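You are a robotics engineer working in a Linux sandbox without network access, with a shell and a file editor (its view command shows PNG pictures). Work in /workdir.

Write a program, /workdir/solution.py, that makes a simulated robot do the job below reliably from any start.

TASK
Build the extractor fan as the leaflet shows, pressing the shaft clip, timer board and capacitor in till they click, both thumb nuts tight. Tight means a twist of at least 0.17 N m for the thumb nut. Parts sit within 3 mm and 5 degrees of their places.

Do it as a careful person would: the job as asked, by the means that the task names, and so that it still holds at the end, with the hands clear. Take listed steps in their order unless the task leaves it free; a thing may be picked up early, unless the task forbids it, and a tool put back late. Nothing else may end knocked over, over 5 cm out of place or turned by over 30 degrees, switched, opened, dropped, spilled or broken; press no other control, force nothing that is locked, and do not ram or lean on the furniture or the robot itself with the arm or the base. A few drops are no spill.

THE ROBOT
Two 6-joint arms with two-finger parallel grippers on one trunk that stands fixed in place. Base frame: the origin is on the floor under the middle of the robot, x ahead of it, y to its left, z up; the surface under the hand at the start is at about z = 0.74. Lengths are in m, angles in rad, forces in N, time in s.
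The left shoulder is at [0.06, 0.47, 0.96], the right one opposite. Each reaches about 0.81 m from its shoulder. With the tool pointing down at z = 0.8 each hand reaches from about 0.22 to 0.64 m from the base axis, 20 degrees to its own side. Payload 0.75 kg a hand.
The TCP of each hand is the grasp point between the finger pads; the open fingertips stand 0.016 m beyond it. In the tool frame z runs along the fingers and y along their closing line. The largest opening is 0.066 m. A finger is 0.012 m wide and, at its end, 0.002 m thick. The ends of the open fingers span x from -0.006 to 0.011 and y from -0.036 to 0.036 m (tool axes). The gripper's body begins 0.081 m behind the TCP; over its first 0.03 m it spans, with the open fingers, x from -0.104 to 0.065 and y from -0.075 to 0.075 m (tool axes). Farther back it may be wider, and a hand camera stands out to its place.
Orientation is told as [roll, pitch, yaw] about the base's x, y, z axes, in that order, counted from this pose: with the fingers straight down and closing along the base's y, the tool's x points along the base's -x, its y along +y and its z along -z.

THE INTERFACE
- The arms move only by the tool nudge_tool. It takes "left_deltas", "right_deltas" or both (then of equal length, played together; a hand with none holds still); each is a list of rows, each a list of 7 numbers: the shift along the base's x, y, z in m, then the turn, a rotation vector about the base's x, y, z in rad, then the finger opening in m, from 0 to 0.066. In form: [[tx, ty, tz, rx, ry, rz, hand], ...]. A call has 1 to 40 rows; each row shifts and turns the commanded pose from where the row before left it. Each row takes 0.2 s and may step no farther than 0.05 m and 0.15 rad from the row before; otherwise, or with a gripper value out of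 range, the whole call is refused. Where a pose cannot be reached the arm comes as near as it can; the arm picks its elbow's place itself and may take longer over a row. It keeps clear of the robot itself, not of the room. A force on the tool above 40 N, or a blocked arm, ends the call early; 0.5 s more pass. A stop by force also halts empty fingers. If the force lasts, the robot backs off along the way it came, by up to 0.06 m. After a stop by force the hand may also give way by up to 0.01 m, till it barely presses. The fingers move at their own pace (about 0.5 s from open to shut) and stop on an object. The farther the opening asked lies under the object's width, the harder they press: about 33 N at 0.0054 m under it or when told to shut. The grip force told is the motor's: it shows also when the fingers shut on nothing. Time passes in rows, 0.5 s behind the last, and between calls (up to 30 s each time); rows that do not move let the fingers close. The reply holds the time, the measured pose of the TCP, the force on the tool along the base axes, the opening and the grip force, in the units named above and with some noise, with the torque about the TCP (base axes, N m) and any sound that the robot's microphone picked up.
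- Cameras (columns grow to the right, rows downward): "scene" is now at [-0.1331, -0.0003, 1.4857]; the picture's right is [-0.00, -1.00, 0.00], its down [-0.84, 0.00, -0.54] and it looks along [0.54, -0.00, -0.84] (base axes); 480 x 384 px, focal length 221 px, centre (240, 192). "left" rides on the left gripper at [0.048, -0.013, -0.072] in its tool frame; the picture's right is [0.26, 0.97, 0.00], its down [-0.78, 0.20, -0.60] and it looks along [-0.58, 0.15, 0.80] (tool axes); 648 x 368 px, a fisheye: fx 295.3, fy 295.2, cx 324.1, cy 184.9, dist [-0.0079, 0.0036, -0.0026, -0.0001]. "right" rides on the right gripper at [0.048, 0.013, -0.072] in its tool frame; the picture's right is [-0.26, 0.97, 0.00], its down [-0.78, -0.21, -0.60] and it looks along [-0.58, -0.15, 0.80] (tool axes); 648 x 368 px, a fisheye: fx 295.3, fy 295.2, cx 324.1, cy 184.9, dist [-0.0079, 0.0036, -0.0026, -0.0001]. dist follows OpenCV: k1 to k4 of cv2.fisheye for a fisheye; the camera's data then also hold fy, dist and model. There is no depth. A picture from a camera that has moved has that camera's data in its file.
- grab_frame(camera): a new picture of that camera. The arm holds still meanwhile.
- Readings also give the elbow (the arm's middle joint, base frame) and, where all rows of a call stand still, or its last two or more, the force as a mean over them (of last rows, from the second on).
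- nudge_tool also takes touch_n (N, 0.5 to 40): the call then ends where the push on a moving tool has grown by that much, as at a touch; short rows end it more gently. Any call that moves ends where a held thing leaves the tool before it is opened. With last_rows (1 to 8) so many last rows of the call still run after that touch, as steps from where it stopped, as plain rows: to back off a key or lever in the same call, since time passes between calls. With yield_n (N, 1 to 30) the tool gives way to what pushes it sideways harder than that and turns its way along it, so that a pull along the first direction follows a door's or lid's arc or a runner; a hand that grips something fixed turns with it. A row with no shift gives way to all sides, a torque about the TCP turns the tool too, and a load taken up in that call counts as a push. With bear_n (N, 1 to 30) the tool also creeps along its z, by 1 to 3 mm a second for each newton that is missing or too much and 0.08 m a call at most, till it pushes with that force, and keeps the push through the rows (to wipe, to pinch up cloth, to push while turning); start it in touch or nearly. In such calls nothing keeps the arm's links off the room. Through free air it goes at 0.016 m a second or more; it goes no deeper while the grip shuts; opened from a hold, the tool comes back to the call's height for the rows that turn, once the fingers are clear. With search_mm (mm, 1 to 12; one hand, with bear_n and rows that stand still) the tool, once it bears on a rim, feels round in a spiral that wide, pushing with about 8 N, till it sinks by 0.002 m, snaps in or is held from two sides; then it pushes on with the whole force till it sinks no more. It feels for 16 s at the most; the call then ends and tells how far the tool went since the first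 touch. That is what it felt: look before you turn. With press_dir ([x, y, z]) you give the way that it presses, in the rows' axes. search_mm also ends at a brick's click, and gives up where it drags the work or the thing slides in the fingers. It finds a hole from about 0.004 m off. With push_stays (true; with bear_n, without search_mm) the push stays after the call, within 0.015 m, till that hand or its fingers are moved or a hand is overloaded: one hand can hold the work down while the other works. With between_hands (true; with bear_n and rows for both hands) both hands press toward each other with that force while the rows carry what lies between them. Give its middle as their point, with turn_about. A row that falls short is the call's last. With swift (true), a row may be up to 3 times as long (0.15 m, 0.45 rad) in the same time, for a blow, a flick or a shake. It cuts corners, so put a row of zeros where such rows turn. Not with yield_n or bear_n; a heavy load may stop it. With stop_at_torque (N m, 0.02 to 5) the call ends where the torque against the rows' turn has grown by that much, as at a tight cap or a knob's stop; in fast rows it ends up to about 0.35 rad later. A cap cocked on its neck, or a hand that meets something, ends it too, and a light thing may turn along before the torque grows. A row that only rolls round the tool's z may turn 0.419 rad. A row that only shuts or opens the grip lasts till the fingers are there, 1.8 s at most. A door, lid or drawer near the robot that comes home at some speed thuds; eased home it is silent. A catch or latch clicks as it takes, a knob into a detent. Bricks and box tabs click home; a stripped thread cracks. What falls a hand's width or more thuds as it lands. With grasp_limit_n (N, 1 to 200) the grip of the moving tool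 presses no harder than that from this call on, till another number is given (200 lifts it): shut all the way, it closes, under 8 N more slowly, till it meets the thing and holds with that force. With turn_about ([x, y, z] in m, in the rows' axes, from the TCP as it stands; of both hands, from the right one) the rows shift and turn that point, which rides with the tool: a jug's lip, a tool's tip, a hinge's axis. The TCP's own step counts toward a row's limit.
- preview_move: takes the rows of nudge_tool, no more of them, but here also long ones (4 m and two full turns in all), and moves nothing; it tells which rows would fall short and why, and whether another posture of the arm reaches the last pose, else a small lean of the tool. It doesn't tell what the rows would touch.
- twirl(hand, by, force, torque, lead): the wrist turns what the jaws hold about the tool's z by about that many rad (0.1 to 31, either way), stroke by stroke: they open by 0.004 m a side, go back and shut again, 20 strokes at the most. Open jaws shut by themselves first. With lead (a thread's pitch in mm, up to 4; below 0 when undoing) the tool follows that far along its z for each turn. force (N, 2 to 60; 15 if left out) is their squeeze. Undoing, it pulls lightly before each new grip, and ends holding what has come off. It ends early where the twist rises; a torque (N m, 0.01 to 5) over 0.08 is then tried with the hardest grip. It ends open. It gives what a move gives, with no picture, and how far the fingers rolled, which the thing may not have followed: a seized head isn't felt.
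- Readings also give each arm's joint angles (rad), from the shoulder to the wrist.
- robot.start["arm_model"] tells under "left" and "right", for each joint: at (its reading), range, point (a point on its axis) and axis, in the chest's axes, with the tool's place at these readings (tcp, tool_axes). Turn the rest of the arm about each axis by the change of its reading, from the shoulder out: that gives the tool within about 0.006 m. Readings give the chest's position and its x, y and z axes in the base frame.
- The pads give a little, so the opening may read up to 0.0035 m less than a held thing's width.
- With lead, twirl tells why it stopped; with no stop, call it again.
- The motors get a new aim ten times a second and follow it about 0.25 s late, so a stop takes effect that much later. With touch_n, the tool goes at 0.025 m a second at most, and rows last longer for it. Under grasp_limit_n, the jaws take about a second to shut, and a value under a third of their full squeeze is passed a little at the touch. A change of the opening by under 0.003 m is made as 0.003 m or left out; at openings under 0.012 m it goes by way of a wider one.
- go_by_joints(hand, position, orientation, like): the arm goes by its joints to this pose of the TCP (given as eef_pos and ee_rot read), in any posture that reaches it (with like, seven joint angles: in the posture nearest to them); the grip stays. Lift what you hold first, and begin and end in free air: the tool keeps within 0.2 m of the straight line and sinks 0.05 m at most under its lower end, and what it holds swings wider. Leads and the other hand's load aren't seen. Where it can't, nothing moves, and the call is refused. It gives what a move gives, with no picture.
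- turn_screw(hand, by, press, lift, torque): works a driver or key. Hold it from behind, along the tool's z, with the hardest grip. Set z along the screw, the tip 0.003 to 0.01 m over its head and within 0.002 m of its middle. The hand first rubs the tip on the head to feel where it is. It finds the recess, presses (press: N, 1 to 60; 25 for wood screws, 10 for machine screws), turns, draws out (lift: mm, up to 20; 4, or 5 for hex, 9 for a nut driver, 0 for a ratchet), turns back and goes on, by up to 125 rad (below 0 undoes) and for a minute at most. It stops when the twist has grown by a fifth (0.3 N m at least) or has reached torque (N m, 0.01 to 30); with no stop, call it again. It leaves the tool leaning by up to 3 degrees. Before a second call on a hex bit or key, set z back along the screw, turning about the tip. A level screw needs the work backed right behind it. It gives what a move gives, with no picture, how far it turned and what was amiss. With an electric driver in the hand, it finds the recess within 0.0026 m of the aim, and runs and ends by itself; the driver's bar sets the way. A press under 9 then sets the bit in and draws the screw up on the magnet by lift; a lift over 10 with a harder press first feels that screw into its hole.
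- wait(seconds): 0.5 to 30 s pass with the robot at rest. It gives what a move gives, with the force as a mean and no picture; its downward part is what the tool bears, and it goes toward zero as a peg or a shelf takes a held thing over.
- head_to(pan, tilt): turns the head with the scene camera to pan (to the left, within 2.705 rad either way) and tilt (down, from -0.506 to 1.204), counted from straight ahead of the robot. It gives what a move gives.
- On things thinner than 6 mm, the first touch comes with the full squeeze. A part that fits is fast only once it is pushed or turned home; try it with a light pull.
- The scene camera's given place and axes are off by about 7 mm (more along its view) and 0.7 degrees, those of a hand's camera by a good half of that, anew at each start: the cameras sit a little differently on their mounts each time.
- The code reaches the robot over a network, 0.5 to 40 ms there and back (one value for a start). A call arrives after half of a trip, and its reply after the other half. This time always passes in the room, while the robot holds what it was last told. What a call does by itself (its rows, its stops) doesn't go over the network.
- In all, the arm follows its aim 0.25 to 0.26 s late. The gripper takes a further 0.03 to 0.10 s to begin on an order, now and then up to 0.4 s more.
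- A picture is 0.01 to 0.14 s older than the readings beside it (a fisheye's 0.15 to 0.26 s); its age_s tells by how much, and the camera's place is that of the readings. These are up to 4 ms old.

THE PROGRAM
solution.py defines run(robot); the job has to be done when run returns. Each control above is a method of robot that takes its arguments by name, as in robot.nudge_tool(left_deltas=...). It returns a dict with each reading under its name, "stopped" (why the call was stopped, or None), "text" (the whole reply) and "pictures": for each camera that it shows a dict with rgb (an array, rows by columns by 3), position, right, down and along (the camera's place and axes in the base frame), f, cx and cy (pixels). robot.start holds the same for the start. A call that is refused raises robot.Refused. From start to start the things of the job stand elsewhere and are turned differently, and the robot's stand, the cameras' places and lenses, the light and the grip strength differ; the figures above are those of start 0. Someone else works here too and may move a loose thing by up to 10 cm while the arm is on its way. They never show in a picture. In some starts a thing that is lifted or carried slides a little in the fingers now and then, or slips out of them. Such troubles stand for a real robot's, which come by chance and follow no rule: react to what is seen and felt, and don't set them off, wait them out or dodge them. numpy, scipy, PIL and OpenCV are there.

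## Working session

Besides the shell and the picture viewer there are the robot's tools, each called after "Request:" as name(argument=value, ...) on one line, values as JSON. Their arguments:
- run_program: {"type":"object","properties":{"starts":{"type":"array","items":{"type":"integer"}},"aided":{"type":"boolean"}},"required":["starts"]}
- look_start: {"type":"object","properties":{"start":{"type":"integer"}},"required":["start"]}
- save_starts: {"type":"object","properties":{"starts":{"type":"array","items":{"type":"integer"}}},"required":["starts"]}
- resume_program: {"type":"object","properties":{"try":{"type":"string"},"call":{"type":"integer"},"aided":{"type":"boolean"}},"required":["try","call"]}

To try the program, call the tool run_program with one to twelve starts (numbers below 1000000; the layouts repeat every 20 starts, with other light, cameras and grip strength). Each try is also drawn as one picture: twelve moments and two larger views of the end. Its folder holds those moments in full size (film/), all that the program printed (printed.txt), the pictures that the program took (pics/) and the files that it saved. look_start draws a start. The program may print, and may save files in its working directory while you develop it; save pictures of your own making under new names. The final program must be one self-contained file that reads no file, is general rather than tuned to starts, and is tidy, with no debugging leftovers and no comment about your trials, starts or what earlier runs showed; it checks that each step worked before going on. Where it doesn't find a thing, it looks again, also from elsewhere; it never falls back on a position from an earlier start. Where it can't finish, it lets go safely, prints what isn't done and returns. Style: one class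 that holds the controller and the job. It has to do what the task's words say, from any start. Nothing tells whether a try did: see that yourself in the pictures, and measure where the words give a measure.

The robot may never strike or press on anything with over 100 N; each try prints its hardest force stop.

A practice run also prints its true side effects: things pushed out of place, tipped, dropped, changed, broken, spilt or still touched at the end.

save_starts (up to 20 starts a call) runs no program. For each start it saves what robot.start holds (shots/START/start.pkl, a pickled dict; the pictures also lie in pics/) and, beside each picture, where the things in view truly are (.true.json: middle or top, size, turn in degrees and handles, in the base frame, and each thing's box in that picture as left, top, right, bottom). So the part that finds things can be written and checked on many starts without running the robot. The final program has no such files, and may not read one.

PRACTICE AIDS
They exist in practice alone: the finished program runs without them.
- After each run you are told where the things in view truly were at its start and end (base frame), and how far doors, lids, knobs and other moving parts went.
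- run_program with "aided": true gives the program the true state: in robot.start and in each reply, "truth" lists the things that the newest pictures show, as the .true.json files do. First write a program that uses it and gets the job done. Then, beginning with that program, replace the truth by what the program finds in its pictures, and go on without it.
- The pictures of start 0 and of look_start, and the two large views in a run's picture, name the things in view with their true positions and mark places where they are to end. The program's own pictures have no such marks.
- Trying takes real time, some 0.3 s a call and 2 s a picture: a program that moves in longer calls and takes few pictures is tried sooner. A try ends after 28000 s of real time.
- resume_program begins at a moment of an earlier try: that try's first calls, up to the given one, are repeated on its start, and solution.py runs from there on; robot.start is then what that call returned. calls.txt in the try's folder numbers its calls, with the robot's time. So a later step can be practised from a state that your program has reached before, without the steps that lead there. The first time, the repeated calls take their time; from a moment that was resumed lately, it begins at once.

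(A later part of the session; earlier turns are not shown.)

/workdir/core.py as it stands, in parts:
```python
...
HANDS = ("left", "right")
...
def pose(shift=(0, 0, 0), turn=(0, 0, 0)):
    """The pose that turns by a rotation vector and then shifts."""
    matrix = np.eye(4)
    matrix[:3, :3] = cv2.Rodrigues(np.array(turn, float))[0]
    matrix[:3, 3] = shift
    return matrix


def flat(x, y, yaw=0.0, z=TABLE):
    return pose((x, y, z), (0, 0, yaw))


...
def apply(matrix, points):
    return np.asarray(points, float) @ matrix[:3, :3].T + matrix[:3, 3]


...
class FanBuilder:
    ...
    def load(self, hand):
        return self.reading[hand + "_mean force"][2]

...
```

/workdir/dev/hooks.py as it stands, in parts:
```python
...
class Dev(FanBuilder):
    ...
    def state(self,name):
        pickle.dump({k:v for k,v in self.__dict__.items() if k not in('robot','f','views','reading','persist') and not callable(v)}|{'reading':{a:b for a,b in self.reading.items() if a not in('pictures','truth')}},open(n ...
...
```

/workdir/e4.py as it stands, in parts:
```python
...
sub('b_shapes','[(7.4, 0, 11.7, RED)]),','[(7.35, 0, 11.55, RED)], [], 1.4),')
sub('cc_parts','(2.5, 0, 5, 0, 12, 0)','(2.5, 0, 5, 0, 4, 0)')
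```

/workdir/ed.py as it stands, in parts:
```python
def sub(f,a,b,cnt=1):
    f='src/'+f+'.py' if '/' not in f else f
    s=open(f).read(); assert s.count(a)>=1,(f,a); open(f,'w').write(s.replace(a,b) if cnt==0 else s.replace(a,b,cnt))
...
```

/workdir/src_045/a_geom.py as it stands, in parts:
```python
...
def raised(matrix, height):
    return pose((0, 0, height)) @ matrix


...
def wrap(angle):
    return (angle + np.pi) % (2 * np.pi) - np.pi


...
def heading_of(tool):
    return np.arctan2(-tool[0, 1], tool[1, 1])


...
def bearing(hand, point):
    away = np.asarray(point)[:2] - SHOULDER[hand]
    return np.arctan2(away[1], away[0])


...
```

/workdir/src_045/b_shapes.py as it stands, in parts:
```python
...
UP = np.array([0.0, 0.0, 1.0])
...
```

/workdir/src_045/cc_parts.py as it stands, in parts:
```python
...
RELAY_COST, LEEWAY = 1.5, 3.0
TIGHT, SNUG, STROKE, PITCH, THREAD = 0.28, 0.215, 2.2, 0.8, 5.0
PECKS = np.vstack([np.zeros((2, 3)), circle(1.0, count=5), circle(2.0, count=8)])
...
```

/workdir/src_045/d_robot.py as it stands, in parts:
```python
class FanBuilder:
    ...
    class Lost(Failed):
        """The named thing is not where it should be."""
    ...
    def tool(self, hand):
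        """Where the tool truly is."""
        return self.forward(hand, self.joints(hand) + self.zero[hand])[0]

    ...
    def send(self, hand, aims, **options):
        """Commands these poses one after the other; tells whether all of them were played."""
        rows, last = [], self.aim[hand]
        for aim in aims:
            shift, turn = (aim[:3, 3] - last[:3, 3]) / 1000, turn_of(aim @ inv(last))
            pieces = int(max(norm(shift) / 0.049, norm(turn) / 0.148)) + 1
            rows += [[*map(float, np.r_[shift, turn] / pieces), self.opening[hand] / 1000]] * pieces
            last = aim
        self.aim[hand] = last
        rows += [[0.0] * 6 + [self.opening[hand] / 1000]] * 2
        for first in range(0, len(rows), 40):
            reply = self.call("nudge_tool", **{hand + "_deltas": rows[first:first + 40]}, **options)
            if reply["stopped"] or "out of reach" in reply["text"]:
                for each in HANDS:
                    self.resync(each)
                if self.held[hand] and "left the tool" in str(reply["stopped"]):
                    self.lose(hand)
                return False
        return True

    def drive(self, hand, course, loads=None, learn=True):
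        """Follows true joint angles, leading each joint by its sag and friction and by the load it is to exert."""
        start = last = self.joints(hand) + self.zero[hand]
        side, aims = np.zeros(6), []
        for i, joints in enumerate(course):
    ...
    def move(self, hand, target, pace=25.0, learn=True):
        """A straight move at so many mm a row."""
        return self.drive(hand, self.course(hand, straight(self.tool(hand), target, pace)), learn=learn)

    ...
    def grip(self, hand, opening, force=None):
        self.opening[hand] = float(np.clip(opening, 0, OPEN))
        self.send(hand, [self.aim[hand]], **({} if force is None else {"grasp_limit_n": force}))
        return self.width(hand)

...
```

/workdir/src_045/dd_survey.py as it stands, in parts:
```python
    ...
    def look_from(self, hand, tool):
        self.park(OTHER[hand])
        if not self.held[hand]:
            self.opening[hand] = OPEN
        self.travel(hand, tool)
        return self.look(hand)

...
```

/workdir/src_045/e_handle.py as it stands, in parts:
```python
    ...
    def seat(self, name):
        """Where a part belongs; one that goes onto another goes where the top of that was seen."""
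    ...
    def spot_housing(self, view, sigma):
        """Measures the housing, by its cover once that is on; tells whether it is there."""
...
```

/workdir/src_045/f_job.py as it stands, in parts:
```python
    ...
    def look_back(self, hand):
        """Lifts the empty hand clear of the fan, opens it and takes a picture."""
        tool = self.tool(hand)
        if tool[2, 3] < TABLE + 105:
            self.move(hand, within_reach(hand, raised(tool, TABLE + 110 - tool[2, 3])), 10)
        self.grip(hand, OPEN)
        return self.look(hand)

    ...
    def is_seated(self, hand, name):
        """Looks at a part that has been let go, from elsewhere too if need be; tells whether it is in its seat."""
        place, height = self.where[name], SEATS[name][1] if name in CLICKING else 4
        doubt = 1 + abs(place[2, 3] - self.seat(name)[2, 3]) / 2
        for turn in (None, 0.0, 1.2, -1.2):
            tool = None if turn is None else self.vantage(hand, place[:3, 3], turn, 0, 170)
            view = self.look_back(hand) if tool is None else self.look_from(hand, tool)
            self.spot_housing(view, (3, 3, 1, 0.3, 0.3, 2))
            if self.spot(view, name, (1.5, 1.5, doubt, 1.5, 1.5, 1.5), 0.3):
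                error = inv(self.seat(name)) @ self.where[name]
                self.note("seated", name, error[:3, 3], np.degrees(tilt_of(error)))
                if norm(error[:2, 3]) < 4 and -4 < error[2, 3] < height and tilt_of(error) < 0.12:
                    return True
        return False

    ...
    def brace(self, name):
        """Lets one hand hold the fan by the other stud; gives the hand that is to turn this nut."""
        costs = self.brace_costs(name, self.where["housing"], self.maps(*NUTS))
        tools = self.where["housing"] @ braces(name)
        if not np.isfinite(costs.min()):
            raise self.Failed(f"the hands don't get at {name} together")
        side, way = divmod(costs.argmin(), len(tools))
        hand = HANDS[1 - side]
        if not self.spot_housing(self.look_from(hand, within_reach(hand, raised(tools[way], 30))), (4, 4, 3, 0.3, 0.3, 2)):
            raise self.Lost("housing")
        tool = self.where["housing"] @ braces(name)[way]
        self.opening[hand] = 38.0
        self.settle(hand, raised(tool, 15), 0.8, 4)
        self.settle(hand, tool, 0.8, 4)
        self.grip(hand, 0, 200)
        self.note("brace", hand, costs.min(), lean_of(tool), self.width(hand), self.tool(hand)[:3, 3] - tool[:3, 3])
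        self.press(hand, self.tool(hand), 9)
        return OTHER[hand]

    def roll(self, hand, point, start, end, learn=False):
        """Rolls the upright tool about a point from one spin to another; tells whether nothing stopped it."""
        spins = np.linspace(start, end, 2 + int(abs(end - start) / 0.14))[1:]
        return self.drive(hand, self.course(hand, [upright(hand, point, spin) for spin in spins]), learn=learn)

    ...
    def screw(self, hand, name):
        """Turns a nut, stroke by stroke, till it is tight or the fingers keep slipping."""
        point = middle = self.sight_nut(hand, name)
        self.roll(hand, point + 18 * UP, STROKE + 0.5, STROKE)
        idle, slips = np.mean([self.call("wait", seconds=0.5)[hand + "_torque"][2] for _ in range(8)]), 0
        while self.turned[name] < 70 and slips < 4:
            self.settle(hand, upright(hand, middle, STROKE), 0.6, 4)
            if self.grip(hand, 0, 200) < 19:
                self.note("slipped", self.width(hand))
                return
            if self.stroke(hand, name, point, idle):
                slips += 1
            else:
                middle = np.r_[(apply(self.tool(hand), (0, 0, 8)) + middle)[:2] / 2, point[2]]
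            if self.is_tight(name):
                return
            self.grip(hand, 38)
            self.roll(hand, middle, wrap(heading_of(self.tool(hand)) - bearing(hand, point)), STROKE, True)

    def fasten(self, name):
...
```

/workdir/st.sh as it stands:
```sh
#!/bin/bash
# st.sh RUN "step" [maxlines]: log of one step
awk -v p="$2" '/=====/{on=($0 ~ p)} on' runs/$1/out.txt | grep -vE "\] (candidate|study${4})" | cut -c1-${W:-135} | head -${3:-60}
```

View /workdir/pics/m.png

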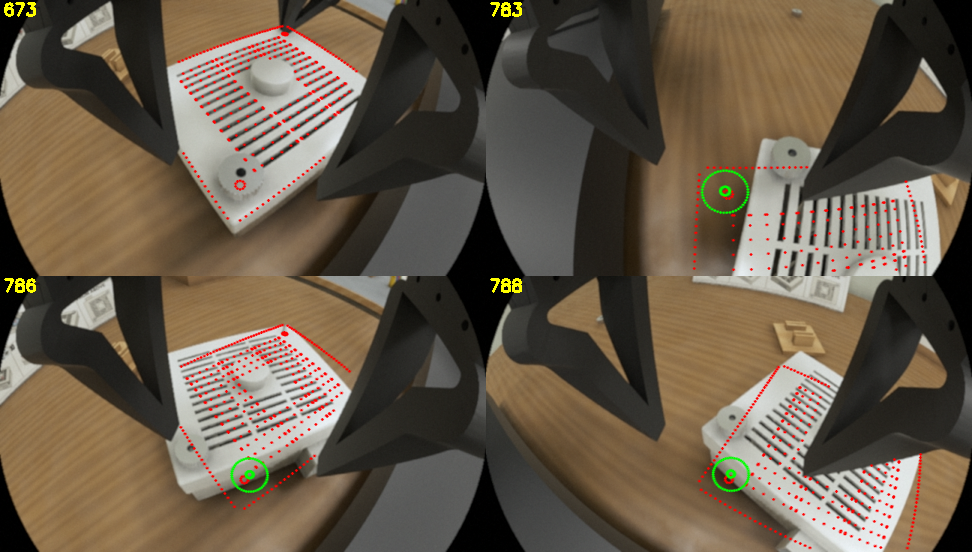

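```bash
cd /workdir && cat tv.py; python3 tv.py 045_start134 housing 660 790; python3 tv.py 045_start134 nut 660 790;  python3 tv.py 045_start138 housing 805 870; python3 tv.py 045_start138 nut 805 870; ls runs/045_start134/state*
```

```text
"python3 tv.py RUN part[,part] [from to] : true place relative to the housing in each view"
import sys,pickle,numpy as np
from core import *
np.set_printoptions(precision=1,suppress=True)
d=pickle.load(open(f'runs/{sys.argv[1]}/views.pkl','rb')); lo,hi=(map(int,sys.argv[3:5]) if len(sys.argv)>3 else (0,9999)); last=None
import glob
for f in sorted(glob.glob(f'runs/{sys.argv[1]}/views[23].pkl')): d['views']+=pickle.load(open(f,'rb'))
for v in d['views']:
    if not lo<=v['n']<=hi: continue
    H=[t for t in v['truth'] if t['name']=='fan housing']; out=[]
    for p in sys.argv[2].split(','):
        for t in v['truth']:
            if p in t['name']:
                c=np.array(t['centre'])*1000
                if H and p!='housing':
                    h=np.array(H[0]['centre'])*1000; T=flat(h[0],h[1],np.radians(H[0]['yaw']))@pose((0,-11.5,0)); c=apply(inv(T),c)
                out.append(f"{p} {c} yaw {t['yaw']} tilt {t['tilt']}")
    if out!=last: print(v['n'],v['hand'],*out,sep='  ')
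    last=out
661  right  housing [298.  35. 782.] yaw 83.0 tilt 0
673  left  housing [297.  36. 782.] yaw 83.0 tilt 0
783  left  housing [320.  46. 782.] yaw 69.0 tilt 0
661  right  nut [ 525.5 -108.3    7. ] yaw -146.0 tilt 0  nut [74.5 61.  84. ] yaw -124.0 tilt 0
673  left  nut [ 524.7 -109.5    7. ] yaw -146.0 tilt 0  nut [74.7 60.  84. ] yaw -124.0 tilt 0
783  left  nut [520.8  38.9   7. ] yaw -146.0 tilt 0  nut [74.8 59.5 79. ] yaw 26.0 tilt 0
811  right  housing [320.  85. 782.] yaw -117.0 tilt 0
863  right  housing [310.  84. 782.] yaw -123.0 tilt 0
811  right  nut [75.2 59.9 84. ] yaw 122.0 tilt 0  nut [-140.    15.4    7. ] yaw 143.0 tilt 0
863  right  nut [76.  59.7 82. ] yaw 96.0 tilt 0  nut [-145.9    8.5    7. ] yaw 143.0 tilt 0
runs/045_start134/state0.pkl
runs/045_start134/state103.pkl
runs/045_start134/state173.pkl
runs/045_start134/state229.pkl
runs/045_start134/state279.pkl
runs/045_start134/state327.pkl
runs/045_start134/state373.pkl
runs/045_start134/state423.pkl
runs/045_start134/state485.pkl
runs/045_start134/state524.pkl
runs/045_start134/state569.pkl
runs/045_start134/state60.pkl
runs/045_start134/state619.pkl
runs/045_start134/state807.pkl
```

```bash
cd /workdir && cat > t90.py <<'E'
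from core import *
np.set_printoptions(precision=1,suppress=True)
for h,y in (((297,36),83),((320,46),69),((320,85),-117),((310,84),-123)):
    T=flat(*h,np.radians(y))@pose((0,-11.5,0)); print(apply(T,(75,60,0))[:2],apply(T,(-75,-60,0))[:2])
E
python3 t90.py
cat > solution.py <<'E'
def run(robot):
    import numpy as np
    def show(r):
        print({k:r[k] for k in r if k.startswith(('left_','right_')) and 'joint' not in k and 'elbow' not in k})
    show(robot.start); print(robot.start['text'][-300:])
    r=robot.grab_frame(camera='scene')
    print([(t['name'],t['centre'],t['yaw'],t['tilt']) for t in r['truth'] if t['name'] in('fan housing','thumb nut')])
    robot.grab_frame(camera='left'); robot.grab_frame(camera='right')
E
```

```text
[258.  116.4] [358.8 -47.2]
[301.6 133.4] [359.9 -49.6]
[329.2  -3.8] [290.3 184.3]
[309.8  -5.3] [290.9 185.8]
```

Request:
resume_program(try="045_start134", call=772, aided=true)

```text
start 134: the program ran to its end; ended at 1290 s after 3 calls; force stops 0; side effects: wf housing is still touched; wf cover is still touched; picture: runs/046_start134/film.png
truly, at the start (base frame, m): fan housing middle [0.418, 0.341, 0.782], turned 2.0 degrees; draught flap middle [0.55, 0.105, 0.781], turned -64.0 degrees; rubber motor mount middle [0.429, 0.166, 0.748], turned -155.0 degrees; fan motor middle [0.572, 0.331, 0.763], turned -138.0 degrees; blue impeller middle [0.319, 0.558, 0.75], turned 142.0 degrees; grey inlet ring middle [0.616, 0.454, 0.747], turned 144.0 degrees; round lint filter middle [0.389, -0.18, 0.747], turned -83.0 degrees; grille cover middle [0.565, -0.057, 0.76], turned -11.0 degrees; red shaft clip middle [0.565, 0.244, 0.746], turned -108.0 degrees; timer board middle [0.587, 0.123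, 0.779], turned -154.0 degrees; capacitor middle [0.439, 0.082, 0.752], turned -126.0 degrees; thumb nut middle [0.481, 0.542, 0.747], turned -146.0 degrees; thumb nut middle [0.628, 0.24, 0.747], turned -106.0 degrees; small slotted holder middle [0.57, 0.115, 0.756], turned -64.0 degrees
truly, at the end (base frame, m): fan housing middle [0.321, 0.044, 0.782], turned 70.0 degrees; grey inlet ring middle [0.325, 0.019, 0.797], turned 63.0 degrees; round lint filter middle [0.325, 0.018, 0.8], turned -64.0 degrees; grille cover middle [0.333, 0.04, 0.807], turned 70.0 degrees; timer board middle [0.386, 0.09, 0.775], turned 70.0 degrees; capacitor middle [0.328, 0.105, 0.771], turned -35.0 degrees; thumb nut middle [0.481, 0.542, 0.747], turned -146.0 degrees; thumb nut middle [0.301, 0.131, 0.819], turned 27.0 degrees; small slotted holder middle [0.567, 0.114, 0.756], turned -64.0 degrees
{'left_eef_pos': [0.2601, 0.1229, 0.8259], 'left_ee_rot': [0.04, -0.045, 1.07], 'left_ft_force': [-2.0, -0.3, -1.4], 'left_mean force': [-1.93, -0.91, 0.16], 'left_torque': [0.04, 0.11, -0.03], 'left_width': 0.0375, 'left_finger_force': 0.0, 'right_eef_pos': [0.3615, -0.0521, 0.8323], 'right_ee_rot': [0.045, -0.41, 1.065], 'right_ft_force': [1.8, 0.2, 6.2], 'right_mean force': [1.78, -0.18, 6.01], 'right_torque': [0.02, -0.02, -0.02], 'right_width': 0.004, 'right_finger_force': 31.1}
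 angles: [0.904, 0.504, 0.0, 1.705, 0.211, 0.545, -0.33]
right_elbow: [0.1819, -0.315, 1.194]
left joints allow a turn about the tool's z of: [5.061, -0.873]
chest position: [0.0002, 0.0002, 0.9601]
chest axes: [[1.0, 0.0, 0.0001], [0.0, 1.0, 0.0], [-0.0001, 0.0, 1.0]]
head pan, tilt: [0.367, 0.756]
[('fan housing', [0.321, 0.044, 0.782], 70.0, 0), ('thumb nut', [0.481, 0.542, 0.747], -146.0, 0), ('thumb nut', [0.301, 0.131, 0.819], 27.0, 0)]
```

```bash
cd /workdir && cat > solution.py <<'E'
def run(robot):
    import numpy as np
    def show(r):
        print(r['t'],{k[5:]:r[k] for k in ('left_eef_pos','left_ee_rot','left_ft_force','left_width','left_joint angles')},r['right_ft_force'])
    def tr():
        r=robot.grab_frame(camera='left')
        print('   ',[(t['name'],t['centre'],t['yaw'],t['tilt']) for t in r['truth'] if t['name'] in('fan housing',)])
    show(robot.start); tr()
    for i in range(8):
        show(robot.nudge_tool(left_deltas=[[0,0,0,0,0,0.1375,0.038]]*4)); tr()
E
```

```text
(no output)
```

Request:
resume_program(try="045_start134", call=771, aided=true)

```text
start 134: the program ran to its end; ended at 1293 s after 17 calls; force stops 0; side effects: wf housing is still touched; picture: runs/047_start134/film.png
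truly, at the start (base frame, m): fan housing middle [0.418, 0.341, 0.782], turned 2.0 degrees; draught flap middle [0.55, 0.105, 0.781], turned -64.0 degrees; rubber motor mount middle [0.429, 0.166, 0.748], turned -155.0 degrees; fan motor middle [0.572, 0.331, 0.763], turned -138.0 degrees; blue impeller middle [0.319, 0.558, 0.75], turned 142.0 degrees; grey inlet ring middle [0.616, 0.454, 0.747], turned 144.0 degrees; round lint filter middle [0.389, -0.18, 0.747], turned -83.0 degrees; grille cover middle [0.565, -0.057, 0.76], turned -11.0 degrees; red shaft clip middle [0.565, 0.244, 0.746], turned -108.0 degrees; timer board middle [0.587, 0.123, 0.779], turned -154.0 degrees; capacitor middle [0.439, 0.082, 0.752], turned -126.0 degrees; thumb nut middle [0.481, 0.542, 0.747], turned -146.0 degrees; thumb nut middle [0.628, 0.24, 0.747], turned -106.0 degrees; small slotted holder middle [0.57, 0.115, 0.756], turned -64.0 degrees
truly, at the end (base frame, m): fan housing middle [0.297, 0.036, 0.782], turned 82.0 degrees; draught flap middle [0.238, -0.004, 0.775], turned 82.0 degrees; grey inlet ring middle [0.306, 0.013, 0.797], turned 75.0 degrees; round lint filter middle [0.307, 0.012, 0.8], turned -52.0 degrees; grille cover middle [0.308, 0.034, 0.806], turned 82.0 degrees; timer board middle [0.352, 0.095, 0.775], turned 82.0 degrees; capacitor middle [0.291, 0.098, 0.771], turned -23.0 degrees; thumb nut middle [0.481, 0.542, 0.747], turned -146.0 degrees; thumb nut middle [0.26, 0.117, 0.819], turned 31.0 degrees; small slotted holder middle [0.567, 0.114, 0.756], turned -64.0 degrees
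1282.3 {'eef_pos': [0.2661, 0.1238, 0.8285], 'ee_rot': [-0.054, -0.005, 2.963], 'ft_force': [0.9, -1.4, -2.1], 'width': 0.038, 'joint angles': [1.049, 0.41, 0.0, 1.819, -0.038, 0.958, -2.248]} [0.4, 0.8, 7.5]
    [('fan housing', [0.297, 0.036, 0.782], 82.0, 0)]
1283.6 {'eef_pos': [0.2624, 0.124, 0.8294], 'ee_rot': [-0.061, 0.005, -2.793], 'ft_force': [-2.1, 1.1, -0.2], 'width': 0.038, 'joint angles': [1.049, 0.41, 0.0, 1.813, -0.019, 0.976, -1.731]} [0.3, -0.1, 8.0]
    [('fan housing', [0.297, 0.036, 0.782], 82.0, 0)]
1284.9 {'eef_pos': [0.2628, 0.1234, 0.8311], 'ee_rot': [-0.056, 0.021, -2.241], 'ft_force': [0.0, 0.8, -0.6], 'width': 0.038, 'joint angles': [1.042, 0.412, 0.0, 1.806, 0.0, 0.986, -1.199]} [0.5, 0.7, 6.1]
    [('fan housing', [0.297, 0.036, 0.782], 82.0, 0)]
1286.2 {'eef_pos': [0.2637, 0.1231, 0.8314], 'ee_rot': [-0.047, 0.039, -1.687], 'ft_force': [-0.6, 1.6, 0.5], 'width': 0.038, 'joint angles': [1.033, 0.412, 0.0, 1.805, 0.016, 0.986, -0.665]} [-0.5, 0.4, 8.2]
    [('fan housing', [0.297, 0.036, 0.782], 82.0, 0)]
1287.6 {'eef_pos': [0.265, 0.1196, 0.8308], 'ee_rot': [-0.033, 0.035, -1.133], 'ft_force': [1.7, -1.5, 0.6], 'width': 0.038, 'joint angles': [1.028, 0.412, 0.0, 1.808, 0.035, 0.962, -0.126]} [0.2, 1.3, 6.8]
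    [('fan housing', [0.297, 0.036, 0.782], 82.0, 0)]
1288.9 {'eef_pos': [0.2643, 0.1204, 0.8289], 'ee_rot': [-0.018, 0.042, -0.586], 'ft_force': [1.4, -2.2, -1.9], 'width': 0.038, 'joint angles': [1.026, 0.408, 0.0, 1.82, 0.042, 0.944, 0.414]} [0.5, 0.5, 7.7]
    [('fan housing', [0.297, 0.036, 0.782], 82.0, 0)]
1290.2 {'eef_pos': [0.2651, 0.1212, 0.829], 'ee_rot': [-0.009, 0.028, -0.03], 'ft_force': [0.9, -2.2, 0.0], 'width': 0.038, 'joint angles': [1.025, 0.394, 0.0, 1.843, 0.037, 0.913, 0.972]} [0.1, 1.5, 7.6]
    [('fan housing', [0.297, 0.036, 0.782], 82.0, 0)]
1291.5 {'eef_pos': [0.2675, 0.1226, 0.8287], 'ee_rot': [0.0, 0.014, 0.522], 'ft_force': [1.0, -3.0, 0.1], 'width': 0.038, 'joint angles': [1.025, 0.391, 0.0, 1.848, 0.017, 0.902, 1.536]} [0.3, 0.8, 7.7]
    [('fan housing', [0.297, 0.036, 0.782], 82.0, 0)]
1293.0 {'eef_pos': [0.2677, 0.123, 0.8289], 'ee_rot': [-0.007, -0.004, 1.079], 'ft_force': [1.7, -1.7, -0.9], 'width': 0.038, 'joint angles': [1.033, 0.387, 0.0, 1.854, -0.007, 0.897, 2.117]} [-0.8, -0.3, 7.5]
    [('fan housing', [0.297, 0.036, 0.782], 82.0, 0)]
```

```bash
cd /workdir && cat > t91.py <<'E'
import pickle,glob,re,sys
from core import *
np.set_printoptions(precision=0,suppress=True,linewidth=200)
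for r in sorted(glob.glob('runs/045_*')):
    fs=sorted(glob.glob(r+'/state*.pkl'),key=lambda f:int(re.findall(r'state(\d+)',f)[0]))
    for f in fs[12:15]:
        d=pickle.load(open(f,'rb'))
        print(f[5:].ljust(28),*[(str(d['lag'][h][:,0]*1000),str(d['lag'][h][:,1]*1000)) for h in HANDS])
E
python3 t91.py
```

```text
045_start120/state682.pkl    ('[-11.  12.  13.   1. -29.  -8.]', '[ 5. 15.  4.  1.  1.  4.]') ('[  1. -18.   2.  -2. -23.   4.]', '[ 6. 16.  7.  1.  2.  2.]')
045_start120/state842.pkl    ('[-1. -9. -3.  3. -9. -7.]', '[ 4. 16.  4.  1.  1.  5.]') ('[  1. -13.  10.  -3. -27.   8.]', '[ 4. 14.  5.  1.  1.  5.]')
045_start120/state1018.pkl   ('[ -4. -10.  -3.  -2. -12.   5.]', '[ 4. 10.  5.  1.  2.  4.]') ('[ -1. -10.   4. -12. -18.  20.]', '[ 4. 15.  7.  1.  2.  3.]')
045_start123/state778.pkl    ('[  2.   3.   8.  -0. -24.  11.]', '[ 3. 14.  6.  1.  1.  5.]') ('[  4.  -5.  -3.  -7. -20.  13.]', '[ 4. 16.  4.  2.  1.  2.]')
045_start123/state948.pkl    ('[ -1.  -7.  -1.  19. -16.  -4.]', '[ 4. 13.  6.  2.  1.  5.]') ('[  4.  12. -10.  -9. -36.  13.]', '[ 3. 10. 10.  1.  7.  5.]')
045_start123/state1115.pkl   ('[  5.  -1.  -9.  -2. -16.  17.]', '[ 3. 12.  4.  1.  1.  7.]') ('[ -1.  25. -25.  -2. -16.   6.]', '[ 3. 12.  7.  1.  2.  1.]')
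045_start126/state759.pkl    ('[ -0.   8.  23.   0. -45.  11.]', '[ 4. 13.  7.  1.  3.  5.]') ('[  4. -23.   8. -12. -24.  14.]', '[ 5. 17.  5.  1.  1.  3.]')
045_start126/state924.pkl    ('[ -0.   4.   2.  -2. -31.  10.]', '[2. 9. 4. 1. 1. 6.]') ('[  0. -17.   9.  13. -29. -14.]', '[ 5. 15.  5.  1.  1.  2.]')
045_start126/state1176.pkl   ('[ -4.  22.  -5.  40. -26. -39.]', '[ 1. 10.  3.  3.  1.  7.]') ('[ -2. -10. -28.  10.  -1.  -9.]', '[ 6. 12.  3.  1.  1.  7.]')
045_start127/state647.pkl    ('[ 11.   6.  19.  -2. -31.  15.]', '[ 3. 15.  4.  1.  2.  4.]') ('[  3.   2. -15.   6. -14.  -8.]', '[ 6. 19.  3.  2.  1.  3.]')
045_start127/state830.pkl    ('[  6.  -4.  -3.   7. -19.   1.]', '[ 3. 13.  3.  2.  1.  3.]') ('[  0.   1.  13.   2. -40.   6.]', '[ 5. 13.  5.  1.  1.  5.]')
045_start127/state1014.pkl   ('[  8.  -4. -17.  -2.  -7.  12.]', '[ 3. 12.  5.  1.  1.  4.]') ('[ -3.  13.   9.  11. -45.  -6.]', '[ 5. 12.  5.  4.  1.  9.]')
045_start131/state721.pkl    ('[ -8.   4.  14.   4. -28. -12.]', '[ 4. 13.  7.  2.  3.  4.]') ('[ -2. -19.  20.  -0. -33.   9.]', '[ 6. 15.  6.  2.  3.  5.]')
045_start131/state883.pkl    ('[  1. -15.  -4.   4.  -8.  -3.]', '[ 5. 15.  6.  1.  1.  5.]') ('[  0.  -4.   5.  -5. -32.  17.]', '[ 6. 12.  6.  1.  4.  3.]')
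045_start131/state1070.pkl   ('[  1. -16.  -0.  -4. -17.   6.]', '[ 4. 11.  5.  1.  1.  6.]') ('[  4.   1.   4. -24. -22.  42.]', '[ 6. 13.  7.  2.  3.  4.]')
045_start132/state657.pkl    ('[ -6.   6.  23.   3. -36.   7.]', '[ 4. 14.  7.  1.  1.  3.]') ('[  1. -12.  -7.  -2. -19.   8.]', '[ 4. 15.  4.  2.  1.  3.]')
045_start132/state823.pkl    ('[  5. -12.   8.   3. -27.   7.]', '[ 4. 15.  4.  1.  1.  3.]') ('[  3.  -1. -16.   0. -15.   9.]', '[ 4. 13.  5.  2.  4.  4.]')
045_start132/state993.pkl    ('[  0. -13.  21.  -2. -38.  15.]', '[ 4. 12.  5.  2.  1.  5.]') ('[  0.   1. -17.  -5.  -9.  10.]', '[ 5. 13.  5.  2.  1.  3.]')
045_start133/state703.pkl    ('[-13.  29.  20.  -1. -44.  -9.]', '[ 5. 16.  5.  1.  1.  5.]') ('[  2. -14.   2.   4. -26.   2.]', '[ 4. 17.  3.  2.  1.  3.]')
045_start133/state874.pkl    ('[ -3.  -8.  12.   2. -32. -13.]', '[ 6. 14.  5.  2.  1.  4.]') ('[  4.   3. -20.   0. -15.  13.]', '[ 4. 11.  4.  1.  1.  3.]')
045_start133/state1056.pkl   ('[ -1.  -1.  16.   0. -48.   5.]', '[ 6. 13.  5.  2.  1.  5.]') ('[  4.   6. -10.  19. -13. -12.]', '[ 4. 12.  6.  2.  1.  3.]')
045_start134/state619.pkl    ('[ -1.   4.  18.  -3. -40.  -3.]', '[ 5. 13.  7.  2.  4.  6.]') ('[ -3. -11.  14.  11. -33. -10.]', '[ 3. 17.  4.  3.  2.  6.]')
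045_start134/state807.pkl    ('[ -1.   5.   5.  -1. -22.  -1.]', '[4. 9. 5. 1. 1. 7.]') ('[  2.  23.  15.   1. -42.   6.]', '[ 4. 15.  5.  1.  1.  4.]')
045_start136/state711.pkl    ('[ -2.  -4.  19.   4. -24.   0.]', '[ 4. 14.  5.  1.  1.  2.]') ('[  2.  -2. -22.  -8. -21.  11.]', '[ 4. 17.  5.  2.  3.  6.]')
045_start136/state884.pkl    ('[ 10.   2.  -0.   8. -20.   4.]', '[ 5. 12.  4.  2.  1.  3.]') ('[ -0.   8. -37.   4.  -3.   5.]', '[ 4. 13.  3.  1.  1.  6.]')
045_start136/state1055.pkl   ('[ -1.  -2.  16.   0. -45.   6.]', '[ 3. 11.  5.  3.  2.  4.]') ('[  5.   7. -19.   0. -29.   8.]', '[ 4. 13.  5.  3.  1.  6.]')
045_start137/state787.pkl    ('[ -2. -12.  10.   6. -24. -17.]', '[ 4. 16.  5.  3.  1.  5.]') ('[ -4. -12.   2.  -0. -24.  -1.]', '[ 2. 15.  5.  1.  1.  6.]')
045_start137/state954.pkl    ('[  1. -16.   8.   0. -32.   5.]', '[ 4. 13.  3.  1.  1.  4.]') ('[ -2.  -9.  -1.  -7. -24.  11.]', '[ 3. 17.  3.  1.  2.  6.]')
045_start137/state956.pkl    ('[  2.  21.  19.   0. -44.   4.]', '[ 4. 13.  3.  1.  1.  4.]') ('[ -8.  18.   7.   3. -25.  -1.]', '[ 3. 17.  3.  1.  2.  6.]')
045_start138/state742.pkl    ('[  2.   6.  13.   2. -28.   4.]', '[ 4. 13.  6.  2.  1.  2.]') ('[  3. -28.  23.  -0. -35.   8.]', '[ 6. 19.  2.  1.  1.  4.]')
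045_start138/state1065.pkl   ('[ -1.  -1.  -7.  13. -20. -11.]', '[ 4. 13.  6.  1.  2.  5.]') ('[  0. -18.  18.  -3. -36.   4.]', '[ 7. 15.  8.  1.  3.  4.]')
045_start138/state1260.pkl   ('[ -9.   6. -27.   4.   0.  -3.]', '[ 5. 10.  6.  1.  2.  3.]') ('[ -2.  -2.  -9.  -5. -12.   7.]', '[ 5. 15.  6.  1.  1.  3.]')
045_start139/state699.pkl    ('[  3.   4.  19.  -1. -33.   8.]', '[ 5. 15.  6.  2.  2.  5.]') ('[ -3.  -5.  -0.   6. -33.   4.]', '[ 5. 17.  9.  3.  2.  6.]')
045_start139/state883.pkl    ('[ -2.   5.  -2.  20. -19. -18.]', '[ 4. 12.  5.  2.  1.  5.]') ('[ -1.  -5.   2.   0. -33.  10.]', '[ 6. 14.  5.  1.  3.  7.]')
045_start139/state1048.pkl   ('[  2.  -4.  10.   1. -28.   2.]', '[4. 9. 4. 1. 2. 2.]') ('[ -3.   4.   2.  -2. -37.   9.]', '[ 5. 13.  7.  4.  3.  7.]')
```

```bash
cd /workdir && cat ed.py && cat > p1.py <<'E'
from ed import *
sub('f_job','''            self.grip(hand, 38)
            self.roll(hand, middle, wrap(heading_of(self.tool(hand)) - bearing(hand, point)), STROKE, True)
''','''            self.grip(hand, ROUND_NUT)
            self.move(hand, raised(self.tool(hand), 9), 3)
            self.roll(hand, middle + 9 * UP, wrap(heading_of(self.tool(hand)) - bearing(hand, point)), STROKE, True)
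''')
sub('f_job','''        self.opening[hand] = 38.0
        self.roll(hand, point + 45''','''        self.opening[hand] = ROUND_NUT
        self.roll(hand, point + 45''')
sub('cc_parts','''TIGHT, SNUG, STROKE, PITCH, THREAD = 0.28, 0.215, 2.2, 0.8, 5.0''','''TIGHT, SNUG, STROKE, PITCH, THREAD, ROUND_NUT = 0.28, 0.215, 2.2, 0.8, 5.0, 42.0''')
sub('f_job','''        doubt = 1 + abs(place[2, 3] - self.seat(name)[2, 3]) / 2
''','''        doubt, in_place = 1 + abs(place[2, 3] - self.seat(name)[2, 3]) / 2, False
''')
sub('f_job','''            view = self.look_back(hand) if tool is None else self.look_from(hand, tool)
            self.spot_housing(view, (3, 3, 1, 0.3, 0.3, 2))
''','''            view = self.look_back(hand) if tool is None else self.look_from(hand, tool)
            in_place |= self.spot_housing(view, (3, 3, 1, 0.3, 0.3, 2))
''')
sub('f_job','''                    return True
        return False

    def put_in''','''                    return True
        if not in_place:
            raise self.Lost("housing")
        return False

    def put_in''')
E
PYTHONPATH=. python3 p1.py; for s in "123 flap" "133 board" "139 flap" "131 capacitor"; do set -- $s; echo "#### $s"; W=200 ./st.sh 045_start$1 "install $2" 90 | grep -v "lower\|bear" | tail -22; done
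```

```text
def sub(f,a,b,cnt=1):
    f='src/'+f+'.py' if '/' not in f else f
    s=open(f).read(); assert s.count(a)>=1,(f,a); open(f,'w').write(s.replace(a,b) if cnt==0 else s.replace(a,b,cnt))
def cut(f,start,end,new):
    f='src/'+f+'.py' if '/' not in f else f
    s=open(f).read(); i=s.index(start); j=s.index(end,i+1) if end else len(s); open(f,'w').write(s[:i]+new+s[j:])
#### 123 flap
[221 445s] spot flap [ 0.1  -0.01 -0.02] [-0.01 -0.03  0.06] found 57 match 0.69
[227 453s] grip flap 1.8 32.8 [ 1.51  0.93  1.69 -0.    0.01  0.  ]
[229 455s] hold flap [-0.11  0.07  0.02] [0.3  0.14 0.1 ] found 36 match 0.77 slid [-0.66 -0.05  0.46] [0.18 0.91 0.07] found 37 match 0.78
[229 455s] inhand flap below tcp 35.07 tilt 1 0.38 err [ 0.    0.   -0.15] w 1.8
[231 459s] hold flap [-0.11  0.07 -0.03] [0.06 0.04 0.03] found 29 match 0.62 slid [-0.96 -0.05  0.51] [0.11 1.02 0.11] found 33 match 0.70
[231 459s] inhand flap below tcp 34.63 tilt 1 0.57 err [-0.08 -0.2  -0.55] w 1.8
[231 459s] spot housing [-0.42 -0.44 -0.16] [-0.2  -0.06 -0.06] found 149 match 0.91
[239 467s] hold flap [-0.2   0.08 -0.07] [0.14 0.14 0.02] found 39 match 0.83 slid [-0.97 -0.01  0.15] [0.02 1.33 0.06] found 41 match 0.88
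[239 467s] inhand flap below tcp 34.11 tilt 0 0.17 err [-0.02 -0.15 -1.  ] w 1.8
[239 467s] spot housing [-0.12 -0.05 -0.  ] [-0.07  0.03 -0.07] found 151 match 0.90
[258 493s] inserted flap [0. 0. 0.] 41.11
[265 504s] pressed flap -0.43 False
[270 510s] spot housing [-1.84 -2.56 -0.17] [-0.14 -0.03 -0.72] found 165 match 0.93
[270 510s] spot flap [ 0.79 -0.17  0.07] [-1.2  -1.88 -1.36] found 42 match 0.72
[270 510s] seated flap [ 3.72  1.88 -0.26] 2.31
[272 512s] spot housing [-0.06  0.39  0.39] [0.06 0.06 0.05] found 202 match 0.87
[272 512s] spot flap [0.33 0.09 0.07] [-0.06  0.09 -0.41] found 30 match 0.52
[272 512s] seated flap [ 3.55  2.09 -0.18] 2.29
[274 516s] spot housing [-0.21  0.13  0.35] [0.02 0.09 0.15] found 315 match 0.88
[274 516s] spot flap [0.82 0.79 0.23] [-0.17  0.08  0.47] found 16 match 0.43
[274 516s] seated flap [2.55 2.45 0.06] 2.39
[274 516s] TRUE flap [-49.17  63.5   35.  ] 0 0 H (array([322.,  24., 782.]), -118.0)
#### 133 board
[448 780s] route board right 9 2.12 [243.45  77.71 745.82] True
[450 783s] spot board [ 3.07 -8.21 -0.14] [-0.92 -1.53  3.5 ] found 59 match 0.61
[454 787s] spot board [ 0.   -0.36 -0.03] [-0.02 -0.06  0.12] found 48 match 0.69
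[460 794s] grip board 0.8 31.2 [ 0.49  1.09  0.96 -0.    0.   -0.  ]
[462 796s] hold board [-0.56  0.39 -0.1 ] [-0.21 -0.56  0.16] found 38 match 0.77 slid [-1.07  0.08  1.21] [-0.01 -0.96  0.01] found 39 match 0.82
[462 796s] inhand board below tcp 28.86 tilt 1 1.22 err [ 0.    0.   -0.16] w 0.8
[464 800s] hold board [-0.48  0.41 -0.03] [-0.11 -0.32  0.17] found 28 match 0.57 slid [-1.02  0.08  1.39] [ 0.   -0.64  0.03] found 28 match 0.59
[464 800s] inhand board below tcp 29.41 tilt 1 0.34 err [ 0.47 -0.41  0.39] w 0.8
[464 800s] spot housing [ 0.29 -0.79 -0.2 ] [0.16 0.15 0.03] found 211 match 0.84
[476 814s] hold board [-0.41  0.36 -0.01] [-0.04 -0.14  0.17] found 27 match 0.54 slid [-1.    0.08  1.33] [ 0.01 -0.25  0.05] found 27 match 0.56
[476 814s] inhand board below tcp 29.75 tilt 1 0.07 err [ 0.19 -0.12  0.73] w 0.8
[476 814s] spot housing [-0.28  0.26  0.8 ] [ 0.1  -0.05  0.12] found 160 match 0.83
[492 834s] inserted board [0. 0. 0.] 8.84
[495 839s]   !! nudge_tool None ['heard: snap']
[496 840s] pressed board -0.27 True
[500 845s] spot housing [-1.74 -3.16 -0.04] [ 0.01 -0.04  0.93] found 177 match 0.87
[500 845s] spot board [2.52 0.77 0.31] [-0.27  1.2  -0.81] found 35 match 0.36
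[500 845s] seated board [1.82 4.51 1.09] 2.01
[502 849s] spot housing [ 0.52  0.18 -0.55] [-0.15 -0.09 -0.1 ] found 321 match 0.90
[502 849s] spot board [-1.38  2.04  0.63] [-0.21 -0.01  0.11] found 48 match 0.49
[502 849s] seated board [2.57 2.25 1.71] 2.15
[502 849s] TRUE board [ 65.66 -33.67  35.  ] 0 0 H (array([308.,  50., 782.]), -163.0)
#### 139 flap
[188 386s] spot flap [-0.34 -0.72 -0.41] [-0.01 -0.05 -0.2 ] found 61 match 0.75
[194 394s] grip flap 1.9 23.1 [ 0.35 -0.64 -0.16 -0.    0.    0.  ]
[196 396s] hold flap [ 0.04 -0.12  0.04] [0.25 0.15 0.07] found 45 match 0.76 slid [ 0.83 -0.15  1.52] [0.18 0.11 0.15] found 50 match 0.81
[196 396s] inhand flap below tcp 43.29 tilt 1 0.22 err [0.   0.   5.58] w 1.9
[198 399s] hold flap [ 0.01 -0.12  0.  ] [ 0.09 -0.02  0.1 ] found 46 match 0.79 slid [ 0.36 -0.13  0.55] [ 0.11 -0.09  0.13] found 52 match 0.83
[198 399s] inhand flap below tcp 43.33 tilt 1 0.48 err [-1.18 -0.72  5.65] w 1.9
[198 399s] spot housing [-0.36 -0.93 -0.41] [-0.09  0.01  0.27] found 138 match 0.96
[210 412s] hold flap [ 0.06 -0.02 -0.02] [ 0.1   0.29 -0.13] found 46 match 0.78 slid [ 0.12  0.01 -0.1 ] [-0.02  0.85 -0.01] found 47 match 0.78
[210 412s] inhand flap below tcp 43.35 tilt 1 0.21 err [-0.65  0.29  5.68] w 1.9
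[210 412s] spot housing [-0.25 -0.29  0.05] [ 0.03 -0.01 -0.16] found 144 match 0.94
[229 439s] inserted flap [0. 0. 0.] 5.86
[241 457s] pressed flap 3.85 False
[245 462s] spot housing [-1.48 -3.14 -0.11] [ 0.04 -0.06 -0.87] found 177 match 0.95
[245 462s] spot flap [-0.12  0.32  0.29] [-0.15 -0.08 -0.37] found 42 match 0.70
[245 462s] seated flap [ 4.03 -0.71  4.07] 0.18
[247 465s] spot housing [0.25 0.44 0.3 ] [-0.02  0.1   0.1 ] found 224 match 0.88
[247 465s] spot flap [0.06 0.22 0.13] [-0.32 -0.19 -0.1 ] found 48 match 0.77
[247 465s] seated flap [ 3.95 -0.57  4.2 ] 0.4
[249 468s] spot housing [-0.45 -0.46 -0.25] [ 0.07 -0.02  0.02] found 269 match 0.86
[249 468s] spot flap [ 1.7   0.13 -2.3 ] [-0.04  1.14  1.12] found 28 match 0.68
[249 468s] seated flap [3.56 0.45 1.9 ] 0.84
[249 468s] TRUE flap [-48.13  63.24  35.  ] 1 0 H (array([323.,  54., 782.]), -106.0)
#### 131 capacitor
[529 870s] inhand capacitor below tcp 9.7 tilt 90 89.68 err [0.  0.  2.7] w 23.6
[531 875s] hold capacitor [ 0.35 -0.69 -0.87] [0.09 0.   0.1 ] found 94 match 0.79 slid [ 0.42 -0.66 -0.98] [0.1  0.06 0.11] found 95 match 0.80
[531 875s] inhand capacitor below tcp 12.14 tilt 3 2.74 err [0.   0.   3.42] w 23.6
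[537 884s] route capacitor right 0 2.9 [287.88 -39.44 743.72] True
[539 889s] spot capacitor [-1.46  0.93  2.09] [-0.16 -0.14 -0.01] found 134 match 0.90
[542 891s] spot capacitor [-0.16 -0.53  0.43] [-0.03 -0.17  0.  ] found 133 match 0.89
[547 898s] grip capacitor 23.6 33.3 [ 0.11 -0.05  0.14  0.   -0.    0.  ]
[549 900s] hold capacitor [-0.12 -0.66 -0.9 ] [ 0.04 -0.5   0.  ] found 97 match 0.84 slid [ 0.01 -0.61 -1.2 ] [ 0.08 -0.62  0.  ] found 97 match 0.83
[549 900s] inhand capacitor below tcp 27.49 tilt 0 0.83 err [0.   0.   3.53] w 23.6
[551 904s] hold capacitor [-0.19 -0.63 -0.76] [ 0.07 -0.42  0.  ] found 100 match 0.86 slid [-0.12 -0.61 -0.91] [ 0.08 -0.48  0.  ] found 100 match 0.86
[551 904s] inhand capacitor below tcp 24.13 tilt 1 0.63 err [-0.55 -0.17  0.06] w 23.6
[551 904s] spot housing [-0.05 -0.1   0.47] [ 0.13 -0.2  -0.12] found 210 match 0.79
[559 913s] hold capacitor [-0.1  -0.6  -0.94] [-0.01 -0.43  0.  ] found 99 match 0.84 slid [-0.02 -0.57 -1.09] [ 0.  -0.5  0. ] found 99 match 0.84
[559 913s] inhand capacitor below tcp 24.66 tilt 1 0.02 err [ 0.16 -0.09  0.76] w 23.6
[559 913s] spot housing [-0.03  0.05  0.22] [ 0.03 -0.07  0.08] found 169 match 0.78
[571 929s] inserted capacitor [0. 0. 0.] 10.24
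[574 934s]   !! nudge_tool None ['heard: snap']
[575 935s] pressed capacitor 0.63 True
[580 941s] spot housing [-0.22 -0.1  -0.32] [ 0.01  0.02 -0.12] found 235 match 0.79
[580 941s] spot capacitor [ 0.06 -0.13 -0.46] [-0.25  0.09 -0.  ] found 126 match 0.97
[580 941s] seated capacitor [0.09 0.09 0.05] 0.06
[580 941s] TRUE capacitor [60.16 25.9  31.  ] 271 0 H (array([344., -10., 782.]), -159.0)
```

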